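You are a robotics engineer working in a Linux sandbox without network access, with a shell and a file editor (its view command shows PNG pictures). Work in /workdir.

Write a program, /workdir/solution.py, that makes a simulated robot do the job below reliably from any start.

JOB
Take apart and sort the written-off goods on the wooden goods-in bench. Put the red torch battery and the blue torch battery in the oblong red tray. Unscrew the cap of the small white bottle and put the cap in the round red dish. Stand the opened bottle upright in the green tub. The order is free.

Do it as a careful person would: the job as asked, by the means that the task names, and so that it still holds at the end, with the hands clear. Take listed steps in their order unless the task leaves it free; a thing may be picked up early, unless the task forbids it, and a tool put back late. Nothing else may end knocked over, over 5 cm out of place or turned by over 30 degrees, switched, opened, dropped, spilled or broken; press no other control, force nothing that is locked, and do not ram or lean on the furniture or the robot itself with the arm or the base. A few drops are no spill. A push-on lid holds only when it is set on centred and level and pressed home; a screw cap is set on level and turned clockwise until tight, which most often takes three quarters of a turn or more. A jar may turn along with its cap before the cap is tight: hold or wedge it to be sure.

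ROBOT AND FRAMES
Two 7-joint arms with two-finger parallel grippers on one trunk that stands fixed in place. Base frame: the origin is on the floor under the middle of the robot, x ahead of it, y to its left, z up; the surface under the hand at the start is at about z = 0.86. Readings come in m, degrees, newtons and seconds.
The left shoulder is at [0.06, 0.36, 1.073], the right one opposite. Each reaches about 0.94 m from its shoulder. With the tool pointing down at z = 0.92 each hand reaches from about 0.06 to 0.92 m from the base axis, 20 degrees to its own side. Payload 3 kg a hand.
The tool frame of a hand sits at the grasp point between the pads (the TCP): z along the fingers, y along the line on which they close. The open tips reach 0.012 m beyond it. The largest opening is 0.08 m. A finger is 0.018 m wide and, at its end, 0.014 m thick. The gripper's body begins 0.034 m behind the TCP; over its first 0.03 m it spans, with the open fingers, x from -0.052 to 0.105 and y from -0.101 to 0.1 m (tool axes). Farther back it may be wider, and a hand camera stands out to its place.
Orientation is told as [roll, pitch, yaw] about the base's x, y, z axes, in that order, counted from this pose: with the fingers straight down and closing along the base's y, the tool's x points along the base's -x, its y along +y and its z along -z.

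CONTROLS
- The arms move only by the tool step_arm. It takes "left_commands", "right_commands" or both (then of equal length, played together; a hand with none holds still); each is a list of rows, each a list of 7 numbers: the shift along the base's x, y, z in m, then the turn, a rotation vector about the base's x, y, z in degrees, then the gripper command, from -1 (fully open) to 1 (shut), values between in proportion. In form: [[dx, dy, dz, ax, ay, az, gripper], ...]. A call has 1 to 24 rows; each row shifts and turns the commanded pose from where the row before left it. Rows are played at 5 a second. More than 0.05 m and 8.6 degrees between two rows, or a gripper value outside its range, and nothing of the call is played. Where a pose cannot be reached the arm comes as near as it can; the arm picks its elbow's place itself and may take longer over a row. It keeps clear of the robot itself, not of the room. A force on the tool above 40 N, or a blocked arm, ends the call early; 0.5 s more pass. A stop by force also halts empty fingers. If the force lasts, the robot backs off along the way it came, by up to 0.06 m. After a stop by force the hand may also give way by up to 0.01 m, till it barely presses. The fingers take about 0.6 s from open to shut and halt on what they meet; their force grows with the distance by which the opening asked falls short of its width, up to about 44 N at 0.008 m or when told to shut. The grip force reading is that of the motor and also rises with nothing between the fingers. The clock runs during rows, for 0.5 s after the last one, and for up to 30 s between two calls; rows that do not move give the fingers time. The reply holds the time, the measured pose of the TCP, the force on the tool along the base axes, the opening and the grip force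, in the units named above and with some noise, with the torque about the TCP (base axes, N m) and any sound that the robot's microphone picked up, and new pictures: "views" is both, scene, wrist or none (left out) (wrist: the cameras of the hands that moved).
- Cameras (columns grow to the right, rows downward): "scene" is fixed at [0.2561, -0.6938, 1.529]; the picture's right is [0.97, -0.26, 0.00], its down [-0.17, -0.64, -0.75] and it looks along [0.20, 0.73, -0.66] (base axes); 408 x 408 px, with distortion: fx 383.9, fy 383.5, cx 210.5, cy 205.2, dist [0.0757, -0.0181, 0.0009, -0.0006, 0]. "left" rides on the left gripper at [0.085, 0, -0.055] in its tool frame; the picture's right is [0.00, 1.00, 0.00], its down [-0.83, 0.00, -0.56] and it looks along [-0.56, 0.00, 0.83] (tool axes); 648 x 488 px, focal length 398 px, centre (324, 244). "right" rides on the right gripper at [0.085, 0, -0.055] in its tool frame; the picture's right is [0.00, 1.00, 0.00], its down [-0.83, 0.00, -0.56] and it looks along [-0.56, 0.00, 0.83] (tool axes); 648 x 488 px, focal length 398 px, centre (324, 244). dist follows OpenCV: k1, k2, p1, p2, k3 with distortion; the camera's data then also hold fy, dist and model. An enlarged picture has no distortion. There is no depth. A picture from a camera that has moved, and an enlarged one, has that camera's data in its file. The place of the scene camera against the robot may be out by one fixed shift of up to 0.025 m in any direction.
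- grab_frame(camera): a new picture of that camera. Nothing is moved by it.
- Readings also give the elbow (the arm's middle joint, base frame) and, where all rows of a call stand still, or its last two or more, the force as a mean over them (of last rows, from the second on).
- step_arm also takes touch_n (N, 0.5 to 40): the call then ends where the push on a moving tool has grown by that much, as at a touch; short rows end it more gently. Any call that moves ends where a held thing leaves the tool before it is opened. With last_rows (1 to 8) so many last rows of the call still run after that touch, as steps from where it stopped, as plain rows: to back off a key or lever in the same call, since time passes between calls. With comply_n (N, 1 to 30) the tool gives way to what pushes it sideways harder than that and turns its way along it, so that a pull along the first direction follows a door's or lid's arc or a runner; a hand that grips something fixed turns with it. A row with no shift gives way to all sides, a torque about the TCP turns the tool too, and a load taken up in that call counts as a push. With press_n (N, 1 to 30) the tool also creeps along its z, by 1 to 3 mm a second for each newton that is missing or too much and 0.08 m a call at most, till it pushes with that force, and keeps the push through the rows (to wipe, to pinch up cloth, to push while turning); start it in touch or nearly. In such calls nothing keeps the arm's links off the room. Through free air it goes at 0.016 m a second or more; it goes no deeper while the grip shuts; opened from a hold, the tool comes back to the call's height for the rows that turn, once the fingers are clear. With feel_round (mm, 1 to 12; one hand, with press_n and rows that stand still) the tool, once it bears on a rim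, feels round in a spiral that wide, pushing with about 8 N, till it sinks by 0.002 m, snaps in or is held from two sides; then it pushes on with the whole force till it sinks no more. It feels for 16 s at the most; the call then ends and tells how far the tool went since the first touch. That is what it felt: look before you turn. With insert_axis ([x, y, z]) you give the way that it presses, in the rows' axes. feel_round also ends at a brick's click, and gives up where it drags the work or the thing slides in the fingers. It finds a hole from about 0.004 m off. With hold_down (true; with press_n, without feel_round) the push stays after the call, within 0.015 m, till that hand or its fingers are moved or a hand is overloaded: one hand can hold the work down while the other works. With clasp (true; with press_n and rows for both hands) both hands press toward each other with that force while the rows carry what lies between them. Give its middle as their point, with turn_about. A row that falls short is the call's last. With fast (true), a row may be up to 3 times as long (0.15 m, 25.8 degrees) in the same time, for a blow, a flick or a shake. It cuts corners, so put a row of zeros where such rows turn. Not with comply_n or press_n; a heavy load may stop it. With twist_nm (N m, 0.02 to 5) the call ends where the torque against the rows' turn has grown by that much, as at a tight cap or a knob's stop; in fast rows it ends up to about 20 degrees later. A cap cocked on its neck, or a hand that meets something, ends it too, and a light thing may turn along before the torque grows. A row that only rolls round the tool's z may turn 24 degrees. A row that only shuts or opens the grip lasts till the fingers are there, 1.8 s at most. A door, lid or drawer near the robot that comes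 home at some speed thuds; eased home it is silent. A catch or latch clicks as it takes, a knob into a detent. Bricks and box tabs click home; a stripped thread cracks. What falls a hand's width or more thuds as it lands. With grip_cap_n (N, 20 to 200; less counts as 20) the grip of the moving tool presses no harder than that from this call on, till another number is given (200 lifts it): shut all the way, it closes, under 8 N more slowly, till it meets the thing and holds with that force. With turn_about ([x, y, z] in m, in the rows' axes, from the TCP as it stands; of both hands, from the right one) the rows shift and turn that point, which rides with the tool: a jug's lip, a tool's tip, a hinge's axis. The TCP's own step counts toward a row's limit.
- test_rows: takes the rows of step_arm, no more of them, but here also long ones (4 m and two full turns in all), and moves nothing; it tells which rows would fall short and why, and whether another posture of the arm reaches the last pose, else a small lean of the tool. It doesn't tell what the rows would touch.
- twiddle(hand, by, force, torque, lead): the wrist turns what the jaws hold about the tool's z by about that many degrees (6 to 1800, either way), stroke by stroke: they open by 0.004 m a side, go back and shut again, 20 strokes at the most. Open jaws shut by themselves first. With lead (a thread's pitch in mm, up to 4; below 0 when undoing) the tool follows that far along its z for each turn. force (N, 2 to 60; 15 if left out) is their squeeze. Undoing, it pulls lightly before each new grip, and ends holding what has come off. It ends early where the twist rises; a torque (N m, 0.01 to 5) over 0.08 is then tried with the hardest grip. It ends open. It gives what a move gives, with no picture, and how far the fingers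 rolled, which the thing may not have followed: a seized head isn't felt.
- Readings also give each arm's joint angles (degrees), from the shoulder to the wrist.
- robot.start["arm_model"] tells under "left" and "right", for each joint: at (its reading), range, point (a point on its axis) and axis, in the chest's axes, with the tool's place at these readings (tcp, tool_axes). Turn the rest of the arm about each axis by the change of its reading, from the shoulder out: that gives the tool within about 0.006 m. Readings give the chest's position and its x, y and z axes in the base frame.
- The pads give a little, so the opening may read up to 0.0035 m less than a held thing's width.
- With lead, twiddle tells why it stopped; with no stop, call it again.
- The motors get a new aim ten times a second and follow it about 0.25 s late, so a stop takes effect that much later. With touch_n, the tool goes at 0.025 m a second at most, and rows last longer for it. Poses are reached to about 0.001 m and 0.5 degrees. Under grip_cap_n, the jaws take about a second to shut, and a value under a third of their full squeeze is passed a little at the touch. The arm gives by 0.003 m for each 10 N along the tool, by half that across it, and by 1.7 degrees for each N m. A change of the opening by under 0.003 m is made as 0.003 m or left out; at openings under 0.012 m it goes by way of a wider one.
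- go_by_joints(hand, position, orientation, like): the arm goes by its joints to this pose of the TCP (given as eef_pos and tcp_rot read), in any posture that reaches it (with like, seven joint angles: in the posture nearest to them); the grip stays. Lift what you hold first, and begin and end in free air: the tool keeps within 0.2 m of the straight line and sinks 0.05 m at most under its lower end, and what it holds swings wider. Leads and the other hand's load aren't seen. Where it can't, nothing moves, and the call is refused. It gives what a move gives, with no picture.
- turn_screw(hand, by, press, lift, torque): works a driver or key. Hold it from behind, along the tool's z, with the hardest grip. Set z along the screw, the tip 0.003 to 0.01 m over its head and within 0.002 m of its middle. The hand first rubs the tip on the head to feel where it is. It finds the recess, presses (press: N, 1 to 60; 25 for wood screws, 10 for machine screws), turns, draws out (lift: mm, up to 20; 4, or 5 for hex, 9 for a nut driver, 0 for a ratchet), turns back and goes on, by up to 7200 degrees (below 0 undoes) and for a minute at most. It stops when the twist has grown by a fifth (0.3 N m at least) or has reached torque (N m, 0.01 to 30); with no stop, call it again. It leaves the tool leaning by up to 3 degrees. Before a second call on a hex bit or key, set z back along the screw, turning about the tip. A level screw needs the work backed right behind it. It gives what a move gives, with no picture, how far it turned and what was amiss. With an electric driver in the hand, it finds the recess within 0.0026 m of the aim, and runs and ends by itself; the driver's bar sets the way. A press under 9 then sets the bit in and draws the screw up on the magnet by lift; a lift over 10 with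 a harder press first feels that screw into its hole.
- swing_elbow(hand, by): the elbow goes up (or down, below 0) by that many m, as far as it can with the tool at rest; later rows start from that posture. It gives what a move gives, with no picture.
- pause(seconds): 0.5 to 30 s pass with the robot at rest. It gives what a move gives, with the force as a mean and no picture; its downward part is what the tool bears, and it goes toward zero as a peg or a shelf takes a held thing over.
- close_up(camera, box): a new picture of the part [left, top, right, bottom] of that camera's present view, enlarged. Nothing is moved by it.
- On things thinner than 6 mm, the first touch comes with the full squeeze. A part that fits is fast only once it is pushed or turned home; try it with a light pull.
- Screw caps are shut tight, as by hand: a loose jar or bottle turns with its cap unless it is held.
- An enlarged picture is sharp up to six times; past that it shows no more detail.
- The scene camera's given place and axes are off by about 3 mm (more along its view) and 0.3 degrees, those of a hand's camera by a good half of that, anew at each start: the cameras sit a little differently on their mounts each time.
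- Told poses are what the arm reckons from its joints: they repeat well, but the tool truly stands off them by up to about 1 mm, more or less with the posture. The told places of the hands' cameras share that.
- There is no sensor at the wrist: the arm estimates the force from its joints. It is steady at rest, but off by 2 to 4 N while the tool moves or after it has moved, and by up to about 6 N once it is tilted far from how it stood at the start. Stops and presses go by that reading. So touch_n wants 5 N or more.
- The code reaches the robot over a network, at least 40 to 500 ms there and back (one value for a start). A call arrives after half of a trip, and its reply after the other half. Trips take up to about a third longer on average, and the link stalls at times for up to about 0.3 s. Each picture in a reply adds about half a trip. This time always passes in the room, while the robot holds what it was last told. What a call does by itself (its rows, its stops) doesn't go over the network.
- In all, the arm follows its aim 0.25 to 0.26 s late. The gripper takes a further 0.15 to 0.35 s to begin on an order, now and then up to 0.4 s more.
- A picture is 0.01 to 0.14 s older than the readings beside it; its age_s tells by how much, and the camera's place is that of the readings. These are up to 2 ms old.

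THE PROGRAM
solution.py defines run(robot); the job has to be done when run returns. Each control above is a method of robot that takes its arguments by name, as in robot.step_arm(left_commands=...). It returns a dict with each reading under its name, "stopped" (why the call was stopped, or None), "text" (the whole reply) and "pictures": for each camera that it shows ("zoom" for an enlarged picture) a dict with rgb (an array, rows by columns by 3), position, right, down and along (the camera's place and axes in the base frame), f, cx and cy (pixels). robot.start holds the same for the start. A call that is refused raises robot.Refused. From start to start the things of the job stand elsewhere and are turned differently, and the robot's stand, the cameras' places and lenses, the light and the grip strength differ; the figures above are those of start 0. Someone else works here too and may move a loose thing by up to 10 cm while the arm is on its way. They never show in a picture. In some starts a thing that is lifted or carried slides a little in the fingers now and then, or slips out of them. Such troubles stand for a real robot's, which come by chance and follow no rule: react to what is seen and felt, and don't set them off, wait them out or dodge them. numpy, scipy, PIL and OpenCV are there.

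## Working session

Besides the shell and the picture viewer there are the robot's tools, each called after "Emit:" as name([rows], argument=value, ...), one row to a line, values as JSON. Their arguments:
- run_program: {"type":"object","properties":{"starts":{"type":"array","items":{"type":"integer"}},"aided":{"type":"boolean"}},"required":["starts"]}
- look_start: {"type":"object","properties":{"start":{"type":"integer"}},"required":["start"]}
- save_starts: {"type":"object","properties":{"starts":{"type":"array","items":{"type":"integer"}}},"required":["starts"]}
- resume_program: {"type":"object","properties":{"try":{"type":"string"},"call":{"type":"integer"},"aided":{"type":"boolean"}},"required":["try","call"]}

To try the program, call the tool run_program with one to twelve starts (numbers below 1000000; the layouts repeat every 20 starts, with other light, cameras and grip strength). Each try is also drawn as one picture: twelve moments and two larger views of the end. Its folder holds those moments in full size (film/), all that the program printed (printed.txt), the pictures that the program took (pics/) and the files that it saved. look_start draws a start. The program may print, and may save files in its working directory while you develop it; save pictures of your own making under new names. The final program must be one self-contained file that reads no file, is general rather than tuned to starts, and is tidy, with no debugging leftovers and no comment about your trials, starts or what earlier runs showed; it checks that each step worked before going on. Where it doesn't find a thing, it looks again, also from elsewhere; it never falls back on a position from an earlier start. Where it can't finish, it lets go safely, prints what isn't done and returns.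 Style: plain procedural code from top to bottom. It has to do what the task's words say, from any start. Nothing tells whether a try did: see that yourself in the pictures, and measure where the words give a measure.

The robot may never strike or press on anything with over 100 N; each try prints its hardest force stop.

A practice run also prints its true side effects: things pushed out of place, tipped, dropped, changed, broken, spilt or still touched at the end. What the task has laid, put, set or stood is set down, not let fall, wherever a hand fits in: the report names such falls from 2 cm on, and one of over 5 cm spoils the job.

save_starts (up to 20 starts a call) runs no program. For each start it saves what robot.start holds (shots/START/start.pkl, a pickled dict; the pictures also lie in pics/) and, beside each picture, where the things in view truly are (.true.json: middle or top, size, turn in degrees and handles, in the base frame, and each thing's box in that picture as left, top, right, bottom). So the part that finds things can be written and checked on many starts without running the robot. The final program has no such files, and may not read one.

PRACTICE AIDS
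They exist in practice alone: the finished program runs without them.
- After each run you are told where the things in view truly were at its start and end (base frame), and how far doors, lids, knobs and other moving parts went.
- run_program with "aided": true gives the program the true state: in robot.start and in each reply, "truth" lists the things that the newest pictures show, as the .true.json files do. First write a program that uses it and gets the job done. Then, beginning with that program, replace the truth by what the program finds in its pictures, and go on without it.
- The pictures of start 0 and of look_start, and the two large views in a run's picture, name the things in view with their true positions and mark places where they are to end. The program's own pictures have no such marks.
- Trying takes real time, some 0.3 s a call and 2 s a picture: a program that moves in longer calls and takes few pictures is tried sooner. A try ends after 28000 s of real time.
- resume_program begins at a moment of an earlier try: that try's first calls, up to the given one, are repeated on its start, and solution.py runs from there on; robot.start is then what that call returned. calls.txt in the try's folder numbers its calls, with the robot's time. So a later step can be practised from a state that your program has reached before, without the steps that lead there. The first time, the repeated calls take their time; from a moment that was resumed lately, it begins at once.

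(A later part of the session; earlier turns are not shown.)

View /workdir/v/m.png

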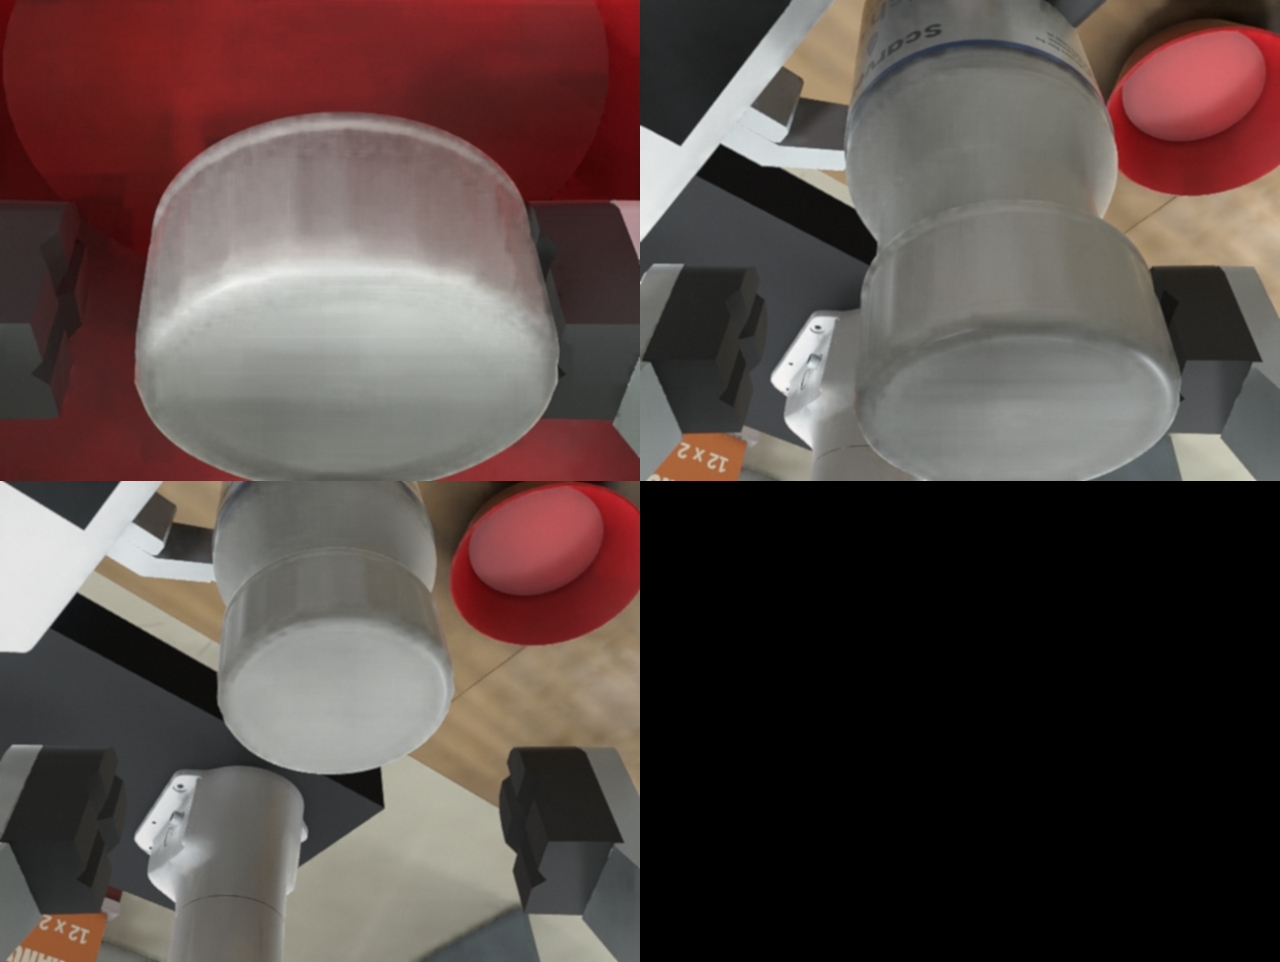

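```bash
cd /workdir && cat src/a_head.py && cat src/c_act.py
```

```text
"""Sort the written-off goods: open bottle into the tub, its cap into the dish, batteries into the tray.

Things are found by fitting simple shapes to the pictures of the hand cameras. The bottle is opened
in the air: one hand, the holder, grips its body from the side while the other, the top hand,
unscrews the cap from above. Lengths are in metres, angles in degrees, places in the base frame.
"""
import cv2
import numpy as np
from scipy.spatial.transform import Rotation

X, Y, Z = np.eye(3)
SIDE = {"left": 1, "right": -1}
OTHER = {"left": "right", "right": "left"}
GOAL = {"bottle": "tub", "cap": "dish", "blue battery": "tray", "red battery": "tray"}
CONTAINERS = ("tray", "dish", "tub")
TRIES = 8                     # mishaps with one thing before it is given up

BENCH = 0.86
FLOOR = 0.004                 # thickness of a container's floor
CLEAR = BENCH + 0.12          # what travels above this height passes over the things of the job
LOW = BENCH + 0.08            # and above this one over all of them but the bottle
HOVER = BENCH + 0.21          # height from which a hand comes down on a thing
HOLD_LEVEL = BENCH + 0.195    # height of the holder, at which its camera passes over a battery
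WIDE = 0.08                   # largest opening of the fingers
TIPS = 0.012                  # how far the fingertips reach beyond the grasp point
REACH = 0.74                  # from a shoulder, seen from above, with the fingers down
ACROSS = 0.17                 # how far a hand reaches beyond the robot's middle
TOUCH = 7                     # force in newtons that counts as a touch
SQUEEZE = 25                  # grip force in newtons
FULL_FORCE = 200              # grip force that keeps the bottle from turning with its cap

# Heights over a standing thing's foot at which it is gripped from above, and its width there.
GRIP = {"red battery": (0.04, 0.033), "blue battery": (0.04, 0.033), "cap": (0.012, 0.0435),
        "capped bottle": (0.093, 0.0435), "open bottle": (0.091, 0.0365)}
GRIP_ACROSS = {"red battery": 0.033, "blue battery": 0.033, "cap": 0.044, "bottle": 0.05}    # widths of lying things
GRIP_ALONG = {"red battery": 0.06, "blue battery": 0.06, "cap": 0.017}                      # and their lengths
BODY_GRIP = 0.024             # height over the bottle's foot at which the holder grips it

# Places from which the hands look over the bench: x, y toward the hand's own side, z and pitch.
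LOOKOUTS = ((0.33, 0.22, 1.27, 8), (0.33, 0.05, 1.22, 8), (0.33, 0.45, 1.25, 8), (0.52, 0.2, 1.22, 0))

UNSEEN = 0.4                  # match of what a picture does not show
GLIMPSED = 0.3                # least match for a thing on which a hand is coming down
STILL_THERE = 0.5             # least match for a thing at the place where it is expected
FOUND = 0.58                  # least match for a thing anywhere else
SURE = 0.7                    # match at which the search for a thing ends
STICK = 3.0                   # gain in match for each metre that it takes to shift a fitted shape
STEPS = (0.008, 0.004, 0.002, 0.001, 0.0005)
AROUND = np.arange(0, 360, 5)    # directions in which an outline is tested
RAYS = np.stack([np.cos(np.radians(AROUND)), np.sin(np.radians(AROUND))], axis=1)
THIRDS = (AROUND - AROUND[::6, None]) % 360 < 120


class Mishap(Exception):
    """A step did not work."""



# ---------------------------------------------------------------- moving the hands

def tool_axes(yaw, pitch):
    return turn(Z, yaw) @ turn(Y, pitch) @ np.diag([-1.0, 1.0, -1.0])


def tool_pose(job, hand):
    turned = Rotation.from_euler("xyz", job["now"][hand + "_tcp_rot"], degrees=True).as_matrix()
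    return np.array(job["now"][hand + "_eef_pos"]), turned @ tool_axes(0, 0)


def tool_angles(job, hand):
    """Yaw and pitch of a hand. The yaw counts the wrist's winding, so it may pass half a turn."""
    axes = tool_pose(job, hand)[1]
    yaw = heading(axes[:, 1]) - 90
    wound = SIDE[hand] * (job["now"][hand + "_joint angles"][6] - 20)
    yaw += 360 * round((wound - yaw) / 360)
    return yaw, np.degrees(np.arctan2(-axes[:, 2] @ turn(Z, yaw)[:, 0], -axes[2, 2]))


def is_level(job, hand):
    return tool_angles(job, hand)[1] < -45


def from_shoulder(hand, place):
    return np.asarray(place)[:2] - [0.06, 0.36 * SIDE[hand]]


def reaches(hand, place):
    return np.linalg.norm(from_shoulder(hand, place)) < REACH and SIDE[hand] * place[1] > -ACROSS


def yaw_range(hand, place):
    """The yaws that the wrist's last joint allows at a place, with the fingers down."""
    return np.sort(heading(from_shoulder(hand, place)) + SIDE[hand] * np.array([-200, 110]))


def width(job, hand):
    return job["now"][hand + "_gripper_width"]


def at_height(place, height):
    return np.array([place[0], place[1], height])


def play(job, hand, rows, **options):
    """Play rows of shifts and turns with the hand's present opening. Tells whether they ran to their end."""
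    grip = 1 - 2 * job["opening"][hand] / WIDE
    rows = [[float(value) for value in (*row, grip)] for row in rows]
    for first in range(0, len(rows), 24):
        job["now"].update(job["robot"].step_arm(**{hand + "_commands": rows[first:first + 24]}, **options))
        if job["now"]["stopped"]:
            return False
    return True


def set_opening(job, hand, opening, force=SQUEEZE):
    job["opening"][hand] = min(opening, WIDE)
    play(job, hand, [np.zeros(6)] * 2, grip_cap_n=force)


def wait(job, seconds=0.5):
    job["now"].update(job["robot"].pause(seconds=seconds))


def check_holds(job):
    """Make sure that the hands still hold what they gripped."""
    for hand, load in job["load"].items():
        if load and width(job, hand) < 0.6 * load["width"]:
            job["things"][load["name"]] = dict(carried(job, hand), lost=True)
            job["load"][hand] = None
            raise Mishap(f"the {load['name']} slipped out of the {hand} hand")


def move(job, hand, place, yaw=None, pitch=0, pace=0.03, feel=False):
    """Move a hand in a straight line, slowly if loaded. With feel it stops at a touch, and tells whether it arrived."""
    pace = min(pace, 0.012) if job["load"][hand] else pace
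    start, axes = tool_pose(job, hand)
    angles = np.array(tool_angles(job, hand))
    change = np.array([angles[0] if yaw is None else yaw, pitch]) - angles
    count = int(max(np.linalg.norm(place - start) / pace, np.abs(change).sum() / 7)) + 1
    rows = []
    for row in range(1, count + 1):
        before, axes = axes, tool_axes(*(angles + change * row / count))
        rows.append([*(place - start) / count, *Rotation.from_matrix(axes @ before.T).as_rotvec(degrees=True)])
    ended = play(job, hand, rows, **({"touch_n": TOUCH} if feel else {}))
    if not ended:
        wait(job, 1)
    check_holds(job)
    reached, reached_axes = tool_pose(job, hand)
    off = np.degrees(Rotation.from_matrix(reached_axes @ axes.T).magnitude())
    if (ended or not feel) and (np.linalg.norm(reached - place) > 0.008 or off > 5):
        raise Mishap(f"the {hand} hand did not get to {np.round(place, 3)}")
    return ended


def hang(job, hand):
    """How far the lowest point of a hand, or of its load, lies under the grasp point."""
    load = job["load"][hand]
    return max(TIPS, solid(load)[:, 2].max()) if load else TIPS


def travel_height(job, hand):
    """The height at which a hand passes over what is on the bench, with its load no higher than need be."""
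    return (LOW if holds(job, hand, "bottle") and hand == job["top"] else CLEAR) + hang(job, hand)


def rise(job, hand, height):
    here = tool_pose(job, hand)[0]
    if here[2] < height - 0.005:
        move(job, hand, at_height(here, height), pace=0.02)


def travel(job, hand, place, yaw, pitch=0):
    """Go to a place with the fingers down: up, over what is in the way, and down."""
    level = travel_height(job, hand)
    if job["load"][OTHER[hand]] and np.linalg.norm((place - tool_pose(job, hand)[0])[:2]) > 0.05:
        level = max(level, HOLD_LEVEL + 0.08 + hang(job, hand))
    rise(job, hand, level)
    if not job["load"][hand]:
        job["opening"][hand] = WIDE
    if place[2] < level - 0.005:
        move(job, hand, at_height(place, level), yaw, pitch)
    move(job, hand, place, yaw, pitch)


def beside(job, hand, back, up=0.0):
    """A place on the way along which a hand comes from its own side to where the bottle is opened."""
    return job["station"] + SIDE[hand] * back * Y + up * Z


def turn_level(job, hand):
    """Bring a hand level, camera below, pointing at the place where the bottle is opened."""
    travel(job, hand, beside(job, hand, 0.3, 0.12), -90 * SIDE[hand])
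    move(job, hand, beside(job, hand, 0.22, 0.08), -90 * SIDE[hand], -90)


def draw_back(job, hand):
    """Draw a level hand back, by feel, from where the bottle is opened. Tells whether it came free."""
    here = tool_pose(job, hand)[0]
    way = 0.06 - SIDE[hand] * (here - job["station"])[1]
    return way < 0.005 or move(job, hand, here + way * SIDE[hand] * Y, pitch=-90, pace=0.005, feel=True)


def turn_down(job, hand):
    """Draw a level hand back and point its fingers down again."""
    if not is_level(job, hand):
        return
    if tool_pose(job, hand)[0][2] < HOLD_LEVEL + 0.05:
        if not draw_back(job, hand):
            raise Mishap(f"the {hand} hand is caught on something")
        move(job, hand, beside(job, hand, 0.22, 0.08), pitch=-90)
    move(job, hand, beside(job, hand, 0.3, 0.12), -90 * SIDE[hand])


def park(job, hand):
    """Take a hand out of the way, unless it holds something."""
    place = np.array([0.33, 0.42 * SIDE[hand], 1.25])
    if not job["load"][hand] and np.linalg.norm(tool_pose(job, hand)[0] - place) > 0.01:
        turn_down(job, hand)
        travel(job, hand, place, 0)


# ---------------------------------------------------------------- looking

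def kinds_of(job, name):
    return job["bottle kinds"] if name == "bottle" else [name]


def holds(job, hand, name):
    return bool(job["load"][hand]) and job["load"][hand]["name"] == name


def is_held(job, name):
    return any(holds(job, hand, name) for hand in SIDE)


def is_capped(job):
    """Whether the cap was on the bottle when that was last seen or felt."""
    bottles = [job["load"][hand] for hand in SIDE if holds(job, hand, "bottle")] + [job["things"].get("bottle")]
    return not bottles[0] or bottles[0]["kind"] == "capped bottle"


def known(job):
    """The things that rest at a known place, by name."""
    return {name: thing for name, thing in job["things"].items() if not thing.get("lost") and not is_held(job, name)}


def containers(job):
    return [thing for name, thing in known(job).items() if name in CONTAINERS]


def carried(job, hand):
    """A hand's load in the base frame."""
    position, axes = tool_pose(job, hand)
    load = job["load"][hand]
    return {"kind": load["kind"], "middle": position + axes @ load["middle"], "axes": axes @ load["axes"]}


def take_view(job, hand):
    """A view from a hand's camera, less its fingers and its load."""
    wait(job)
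    check_holds(job)
    view = make_view(job["robot"].grab_frame(camera=hand)["pictures"][hand], job["wood"][hand])
    job["wood"][hand] = view["wood"]
    load = [solid(carried(job, hand), 1.2)] if job["load"][hand] else []
    return without(view, finger_solids(*tool_pose(job, hand), width(job, hand)) + load)


def lose(job, name, why):
    job["things"][name]["lost"] = True
    raise Mishap(f"the {name} {why}")


def track(job, view, name, least=STILL_THERE):
    """See that a thing is still about where it was, and note its exact pose. Gives how far off it was."""
    before = job["things"][name]
    thing = follow(view, before, containers(job))
    off = np.linalg.norm(thing["middle"] - before["middle"])
    if thing["score"] < least or off > 0.03:
        lose(job, name, "is not where it was expected")
    job["things"][name] = thing
    return off


def note(job, view, name, last):
    """Search a view for a thing, and note it if it shows better than so far.

    What is unlikely counts less: a thing far from its last place, or the cap on its edge.
    """
    others = [solid(thing, 1.1) for other, thing in known(job).items()
              if name in GOAL and other in GOAL and other != name and match(view, thing) > 0.25]
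    others += [solid(carried(job, hand), 1.3) for hand in SIDE if job["load"][hand]]
    view = without(view, others)
    for thing in (thing for kind in kinds_of(job, name) for thing in search(view, kind, containers(job))):
        if last:
            thing["score"] -= 0.1 * ramp(np.linalg.norm((thing["middle"] - last["middle"])[:2]), 0.15, 0.3)
        if name == "cap" and not is_upright(thing):
            thing["score"] -= 0.15
        if thing["score"] > known(job).get(name, {"score": FOUND})["score"]:
            job["things"][name] = thing


def find(job, names):
    """Look from high up for those of these things whose place is not known, from more places if need be."""
    sought = {name: job["things"].get(name) for name in names if name not in known(job) and not is_held(job, name)}
    hands = [hand for hand in SIDE if not (job["load"][hand] and is_level(job, hand))]
    rounds = [[(hand, [x, y * SIDE[hand], z], pitch) for hand in hands] for x, y, z, pitch in LOOKOUTS]
    for x, y, _ in (last["middle"] for last in sought.values() if last):
        hand = max(hands, key=lambda hand: (bool(job["load"][hand]), SIDE[hand] * y))
        rounds.insert(0, [(hand, [np.clip(x - 0.1, 0.3, 0.55), SIDE[hand] * np.clip(SIDE[hand] * y + 0.12, 0, 0.45), 1.21], 5)])
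    for lookouts in rounds:
        if all(known(job).get(name, {"score": 0})["score"] > SURE for name in sought):
            break
        views = []
        for hand, place, pitch in lookouts:
            park(job, OTHER[hand])
            turn_down(job, hand)
            travel(job, hand, np.array(place), 0, pitch)
            views.append(take_view(job, hand))
        for name, last in sought.items():
            for view in views:
                note(job, view, name, last)
    missing = [name for name in sought if name not in known(job)]
    for name in missing:
        job["mishaps"][name] += 1
    if missing:
        raise Mishap(f"there is no sign of the {' or the '.join(missing)}")


def look_into(job, hand, target, height, yaw=0):
    """Take a view of a whole container from this height, and note where it is."""
    box = job["things"][target]
    back = (0.055 if target == "tray" else 0.0) * turn(Z, yaw)[:, 0]
    travel(job, hand, at_height(box["middle"] - back, height), yaw)
    view = take_view(job, hand)
    track(job, view, target)
    return view


def is_inside(job, name, target):
    things = known(job)
    return name in things and target in things and depth_inside(things[target], things[name]["middle"]) > 0.012


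def is_done(job, name):
    """Whether a thing has been set down, not let fall, and is in its container as it should be."""
    if name not in job["set down"] or not is_inside(job, name, GOAL[name]):
< truncated lines 348-436 >
...zeros(6)] * 2, press_n=TOUCH)


def aim(job, hand, name, liked_yaw):
    """Look at a thing, and bring the hand right over it with the fingers set for the grip. Gives that grip."""
    track(job, take_view(job, hand), name, GLIMPSED)
    grip = plan_grip(job, hand, name, liked_yaw)
    job["opening"][hand] = grip["opening"]
    move(job, hand, at_height(grip["place"], tool_pose(job, hand)[0][2]), grip["yaw"])
    return grip


def come_down(job, hand, name, place):
    if not move(job, hand, place, pace=0.005, feel=True) and tool_pose(job, hand)[0][2] > place[2] + 0.004:
        lose(job, name, "could not be reached without touching something")


def pick(job, hand, name):
    """Grip a thing from above, looking at it again and again on the way down, and lift it."""
    grip = plan_grip(job, hand, name, -90 * SIDE[hand] * (job["mishaps"][name] // 2 % 2))
    travel(job, hand, at_height(grip["place"], HOVER), grip["yaw"])
    grip = aim(job, hand, name, grip["yaw"])
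    come_down(job, hand, name, at_height(grip["place"], max(solid(job["things"][name])[:, 2].max() + 0.03, BENCH + 0.08)))
    grip = aim(job, hand, name, grip["yaw"])
    thing = job["things"][name]
    if name == "bottle" and not is_upright(thing) and grip["gap"] < -0.002:
        roll_free(job, hand, thing)
        lose(job, name, "had to be rolled out of a tight place")
    come_down(job, hand, name, grip["place"])
    if colour_match(past_walls(take_view(job, hand), thing, containers(job)), thing) < 0.6:
        lose(job, name, "is no longer between the fingers")
    job["things"][name] = dict(thing, lost=True)
    close_on(job, hand, name, thing, grip["size"])
    rise(job, hand, travel_height(job, hand))


def plan_spot(job, hand, target):
    """Place and yaw of a hand at which its load rests in a container, or on the bench if there is none."""
    load = job["load"][hand]
    shape = SHAPES[load["kind"]]
    if target:
        box = job["things"][target]
        shifts = (0.015, -0.045, 0.045, -0.015) if target == "tray" else (0,)
        spots = [box["middle"] + shift * box["axes"][:, 0] * np.sign(box["axes"][0, 0] + 1e-6) for shift in shifts]
    else:
        spots = [job["station"] + [x, y, 0] for x in (0, -0.04, -0.08) for y in (0, 0.04, -0.04, 0.08, -0.08)]
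        spots = [spot for spot in spots if reaches("left", spot) and reaches("right", spot)]
    height = BENCH + (FLOOR if target else 0) + hang(job, hand)
    radius = np.hypot(*solid(load)[:, :2].T).max()
    points = obstacles(job, load["name"])
    options = [(at_height(spot, height), yaw) for spot in spots for yaw in sorted(range(-90, 91, 15), key=abs)
               if yaw_range(hand, spot)[0] <= yaw <= yaw_range(hand, spot)[1]]
    enough = 0.01 if target else 0.03
    gaps = [min(room(points, *option, load["width"] + 0.01, radius), enough) - 3e-5 * abs(option[1]) for option in options]
    return options[np.argmax(gaps)]


def lower(job, hand, place):
    """Lower a load till it rests."""
    lowest = max(place[2] - 0.004, place[2] - hang(job, hand) + TIPS + 0.002)
    if move(job, hand, place + 0.008 * Z, pace=0.004, feel=True):
        move(job, hand, at_height(place, lowest), pace=0.0015, feel=True)
    if tool_pose(job, hand)[0][2] > place[2] + 0.028:
        raise Mishap(f"something is in the way of the {job['load'][hand]['name']}")


def let_go(job, hand):
    """Open the fingers, only a little so that they do not jam in a container, and rise clear."""
    load = job["load"][hand]
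    job["things"][load["name"]] = carried(job, hand)
    job["load"][hand] = None
    job["set down"].add(load["name"])
    set_opening(job, hand, load["width"] + (0.008 if load["name"] == "cap" else 0.016))
    move(job, hand, tool_pose(job, hand)[0] + 0.05 * Z, pace=0.01)
    rise(job, hand, CLEAR + TIPS)


def put(job, hand, target):
    """Set a hand's load down in a container, and see that it is in there."""
    name = job["load"][hand]["name"]
    find(job, [target])
    look_into(job, hand, target, travel_height(job, hand), plan_spot(job, hand, target)[1])
    place, yaw = plan_spot(job, hand, target)
    move(job, hand, at_height(place, travel_height(job, hand)), yaw)
    move(job, hand, place + 0.075 * Z, yaw, pace=0.02)
    if track(job, take_view(job, hand), target, GLIMPSED) > 0.015:
        raise Mishap(f"the {target} has moved")
    lower(job, hand, place)
    let_go(job, hand)
    confirm(job, hand, [name])


def confirm(job, hand, names):
    """See from above that these things are in their container."""
    rise(job, hand, BENCH + 0.29)
    view = look_into(job, hand, GOAL[names[0]], BENCH + 0.29)
    for name in names:
        track(job, view, name)
        if not is_done(job, name):
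            raise Mishap(f"the {name} is not in the {GOAL[name]} as it should be")


def put_aside(job, hand):
    """Set a hand's load down at a free place on the bench."""
    turn_down(job, hand)
    place, yaw = plan_spot(job, hand, None)
    travel(job, hand, place + 0.1 * Z, yaw)
    lower(job, hand, place)
    let_go(job, hand)


def nearer_hand(place):
    return "left" if place[1] > 0 else "right"


def fetch(job, hand, name):
    """Pick a thing up. If it is out of this hand's reach, the other hand first brings it to the middle."""
    place = job["things"][name]["middle"]
    if hand != nearer_hand(place) and not reaches(hand, place):
        park(job, hand)
        pick(job, OTHER[hand], name)
        put_aside(job, OTHER[hand])
    park(job, OTHER[hand])
    turn_down(job, hand)
    pick(job, hand, name)


# ---------------------------------------------------------------- opening the bottle

def release_body(job, top, holder):
    """The holder lets go of the bottle and draws back. If a pad catches on the bottle, the top hand twists that free."""
    job["load"][holder] = None
    set_opening(job, holder, WIDE)
    for twist in (-30, 60, -30):
        if draw_back(job, holder):
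            break
        move(job, top, tool_pose(job, top)[0], tool_angles(job, top)[0] + twist)


def hand_over(job, top, holder):
    """The holder grips the body of the bottle that hangs from the top hand."""
    if not is_level(job, holder):
        park(job, holder)
        travel(job, top, job["station"] + (GRIP["capped bottle"][0] - BODY_GRIP) * Z, 0)
        turn_level(job, holder)
        move(job, holder, beside(job, holder, 0.06), pitch=-90)
    move(job, top, job["station"] + (GRIP["capped bottle"][0] - BODY_GRIP) * Z, 0, pace=0.01)
    if not move(job, holder, beside(job, holder, 0.002), pitch=-90, pace=0.005, feel=True):
        turn_down(job, holder)
        raise Mishap("something is in the way of the hand that is to hold the bottle")
    close_on(job, holder, "bottle", carried(job, top), GRIP_ACROSS["bottle"])


def see_in_holder(job, top, holder):
    """Measure with the top hand's camera how the bottle sits in the holder, where it may have slid."""
    view = take_view(job, top)
    grip, axes = tool_pose(job, holder)
    fits = []
    for bottle in (reshaped(carried(job, holder), kind) for kind in job["bottle kinds"]):
        guesses = [dict(bottle, middle=grip + tilt @ (bottle["middle"] - grip) - slide * Z, axes=tilt @ bottle["axes"])
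                   for slide in (0, 0.008, 0.016) for tilt in (turn(X, angle) for angle in (0, -10, 10, -20, 20, -35, 35))]
        guesses.sort(key=lambda guess: -match(view, guess))
        fits += [refine(view, guess, [Y, Z], [X], STEPS[1:]) for guess in guesses[:4]]
    bottle = max(fits, key=lambda thing: thing["score"])
    if bottle["score"] < STILL_THERE:
        raise Mishap("the bottle is not seen in the hand that holds it")
    job["load"][holder].update(kind=bottle["kind"], middle=(bottle["middle"] - grip) @ axes, axes=axes.T @ bottle["axes"])


def top_of(bottle):
    return placed(bottle, (GRIP[bottle["kind"]][0] - SHAPES[bottle["kind"]]["height"] / 2) * Z)


def take_top(job, top, holder):
    """The top hand grips the cap, or the neck, of the bottle in the holder, which first sets it upright."""
    travel(job, top, job["station"] + 0.14 * Z, 0)
    for _ in range(3):
        see_in_holder(job, top, holder)
        axis = carried(job, holder)["axes"][:, 2]
        lean = np.degrees(np.arctan2(SIDE[holder] * axis[1], axis[2]))
        if abs(lean) < 6:
            break
        move(job, holder, job["station"], pitch=np.clip(tool_angles(job, holder)[1] - lean, -115, -65))
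    place = top_of(carried(job, holder))
    job["opening"][top] = GRIP["capped bottle"][1] + 0.024
    move(job, top, place + 0.03 * Z)
    if not move(job, top, place, pace=0.005, feel=True):
        raise Mishap("something is in the way of the hand that is to grip the bottle's top")
    close_on(job, top, "bottle", carried(job, holder), GRIP[job["load"][holder]["kind"]][1])


def unscrew(job, top, holder):
    """Turn the cap off the bottle that both hands hold, and lift it clear."""
    size = job["load"][top]["width"]
    set_opening(job, holder, 0, FULL_FORCE)
    cap = {"name": "cap", "kind": "cap", "width": size, "middle": 0.004 * Z, "axes": tool_axes(0, 0)}
    job["things"]["cap"] = dict(cap, middle=tool_pose(job, top)[0], lost=True)
    job["load"][top], job["bottle kinds"] = None, ["capped bottle", "open bottle"]
    job["now"].update(job["robot"].twiddle(hand=top, by=-720, force=SQUEEZE, torque=2, lead=-3))
    gripped = abs(width(job, top) - size) < 0.003
    if gripped and move(job, top, tool_pose(job, top)[0] + 0.03 * Z, pace=0.004, feel=True):
        job["load"] = {top: cap, holder: reshaped(job["load"][holder], "open bottle")}
        job["bottle kinds"] = ["open bottle"]
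        check_holds(job)
        return
    set_opening(job, top, size + 0.02)
    raise Mishap("the cap has not come off")


# ---------------------------------------------------------------- the job

def sort_away(job, name):
    """Take a loose thing to its container."""
    hand = nearer_hand(job["things"][GOAL[name]]["middle"])
    if holds(job, OTHER[hand], name):
        put_aside(job, OTHER[hand])
    if not holds(job, hand, name):
        fetch(job, hand, name)
    put(job, hand, GOAL[name])


def make_room(job, name):
    """Take away a battery that leaves a hand no room to grip this thing: into the tray, or out of it."""
    hand = nearer_hand(job["things"][name]["middle"])
    gap = plan_grip(job, hand, name, 0)["gap"]
    for other in (other for other in known(job) if "battery" in other and other != name):
        rest = {key: thing for key, thing in job["things"].items() if key != other}
        if gap >= min(0, plan_grip(dict(job, things=rest), hand, name, 0)["gap"] - 0.003):
            continue
        if is_inside(job, other, "tray"):
            fetch(job, hand, other)
            put_aside(job, hand)
        else:
            sort_away(job, other)
        return


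def sort_bottle(job):
    """Go on with the bottle from where it is, till its cap is off or, if that is so, till it stands in the tub."""
    top, holder = job["top"], OTHER[job["top"]]
    if not is_held(job, "bottle"):
        fetch(job, top if is_upright(job["things"]["bottle"]) else holder, "bottle")
    if job["load"][holder] and not job["load"][top]:
        if not is_level(job, holder):
            turn_level(job, holder)
        if np.linalg.norm(tool_pose(job, holder)[0] - job["station"]) > 0.01:
            move(job, holder, job["station"], pitch=-90)
        take_top(job, top, holder)
    if job["load"][holder] and (not is_capped(job) or tool_pose(job, top)[0][2] < HOLD_LEVEL + 0.064):
        release_body(job, top, holder)
    if is_capped(job):
        if not job["load"][holder]:
            hand_over(job, top, holder)
        unscrew(job, top, holder)
    else:
        park(job, holder)
        move(job, top, at_height(tool_pose(job, top)[0], travel_height(job, top)))
        put(job, top, "tub")


def give_up(job, name):
    """Set a thing down on the bench if a hand still holds it."""
    if all(holds(job, hand, name) for hand in SIDE):
        release_body(job, job["top"], OTHER[job["top"]])
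    for hand in SIDE:
        if holds(job, hand, name):
            park(job, OTHER[hand])
            put_aside(job, hand)


def attempt(step, job, *arguments):
    """Run a step. Tells whether it worked, and prints why if not."""
    try:
        step(job, *arguments)
    except (Mishap, job["robot"].Refused) as mishap:
        print(f"Mishap: {mishap}.")
        return False
    return True


def work_on(job, name):
    find(job, [GOAL[name], name])
    if is_done(job, name):
        return
    if not any(job["load"].values()):
        make_room(job, name)
    if name == "bottle":
        sort_bottle(job)
    else:
        sort_away(job, name)


def check_container(job, target):
    """See that what has been put in a container is still there."""
    names = [name for name in GOAL if GOAL[name] == target and is_done(job, name)]
    if names:
        hand = nearer_hand(job["things"][target]["middle"])
        park(job, OTHER[hand])
        confirm(job, hand, names)


def to_do(job):
    """What is left to work on. A thing that is given up while it is held gets three more tries to be set down."""
    return [name for name in GOAL if not is_done(job, name) and not (name == "cap" and is_capped(job))
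            and job["mishaps"][name] < TRIES + 3 * is_held(job, name)]


def next_name(job):
    """The thing to work on: first what is in the top hand or in the bottle's way, then what is in the holder."""
    return max(to_do(job), default=None, key=lambda name: (
        holds(job, job["top"], name), name == "cap" and is_inside(job, name, "tub"), is_held(job, name),
        -(job["mishaps"][name] // 3)))


def run(robot):
    job = {"robot": robot, "now": dict(robot.start), "things": {}, "set down": set(),
           "mishaps": dict.fromkeys([*GOAL, *CONTAINERS], 0), "bottle kinds": ["capped bottle"],
           "opening": dict.fromkeys(SIDE, WIDE), "load": dict.fromkeys(SIDE),
           "wood": {hand: bench_colour(robot.start["pictures"][hand]) for hand in SIDE}}
    attempt(find, job, [*CONTAINERS, *to_do(job)])
    bottle, tub = (job["things"].get(name, {"middle": np.zeros(3)})["middle"] for name in ("bottle", "tub"))
    job["station"] = np.clip(bottle, [0.44, -0.15, HOLD_LEVEL], [0.58, 0.15, HOLD_LEVEL])
    job["top"] = nearer_hand(tub)

    for _ in range(3):
        while name := next_name(job):
            if not attempt(work_on if job["mishaps"][name] < TRIES else give_up, job, name):
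                job["mishaps"][name] += 1
                if not all(job["load"].values()):
                    attempt(find, job, to_do(job))
        checks = [attempt(check_container, job, target) for target in CONTAINERS]
        if all(checks):
            break
    for hand in SIDE:
        attempt(park, job, hand)

    for name, target in GOAL.items():
        print(f"{'Done' if is_done(job, name) else 'Not done'}: the {name} into the {target}.")
```

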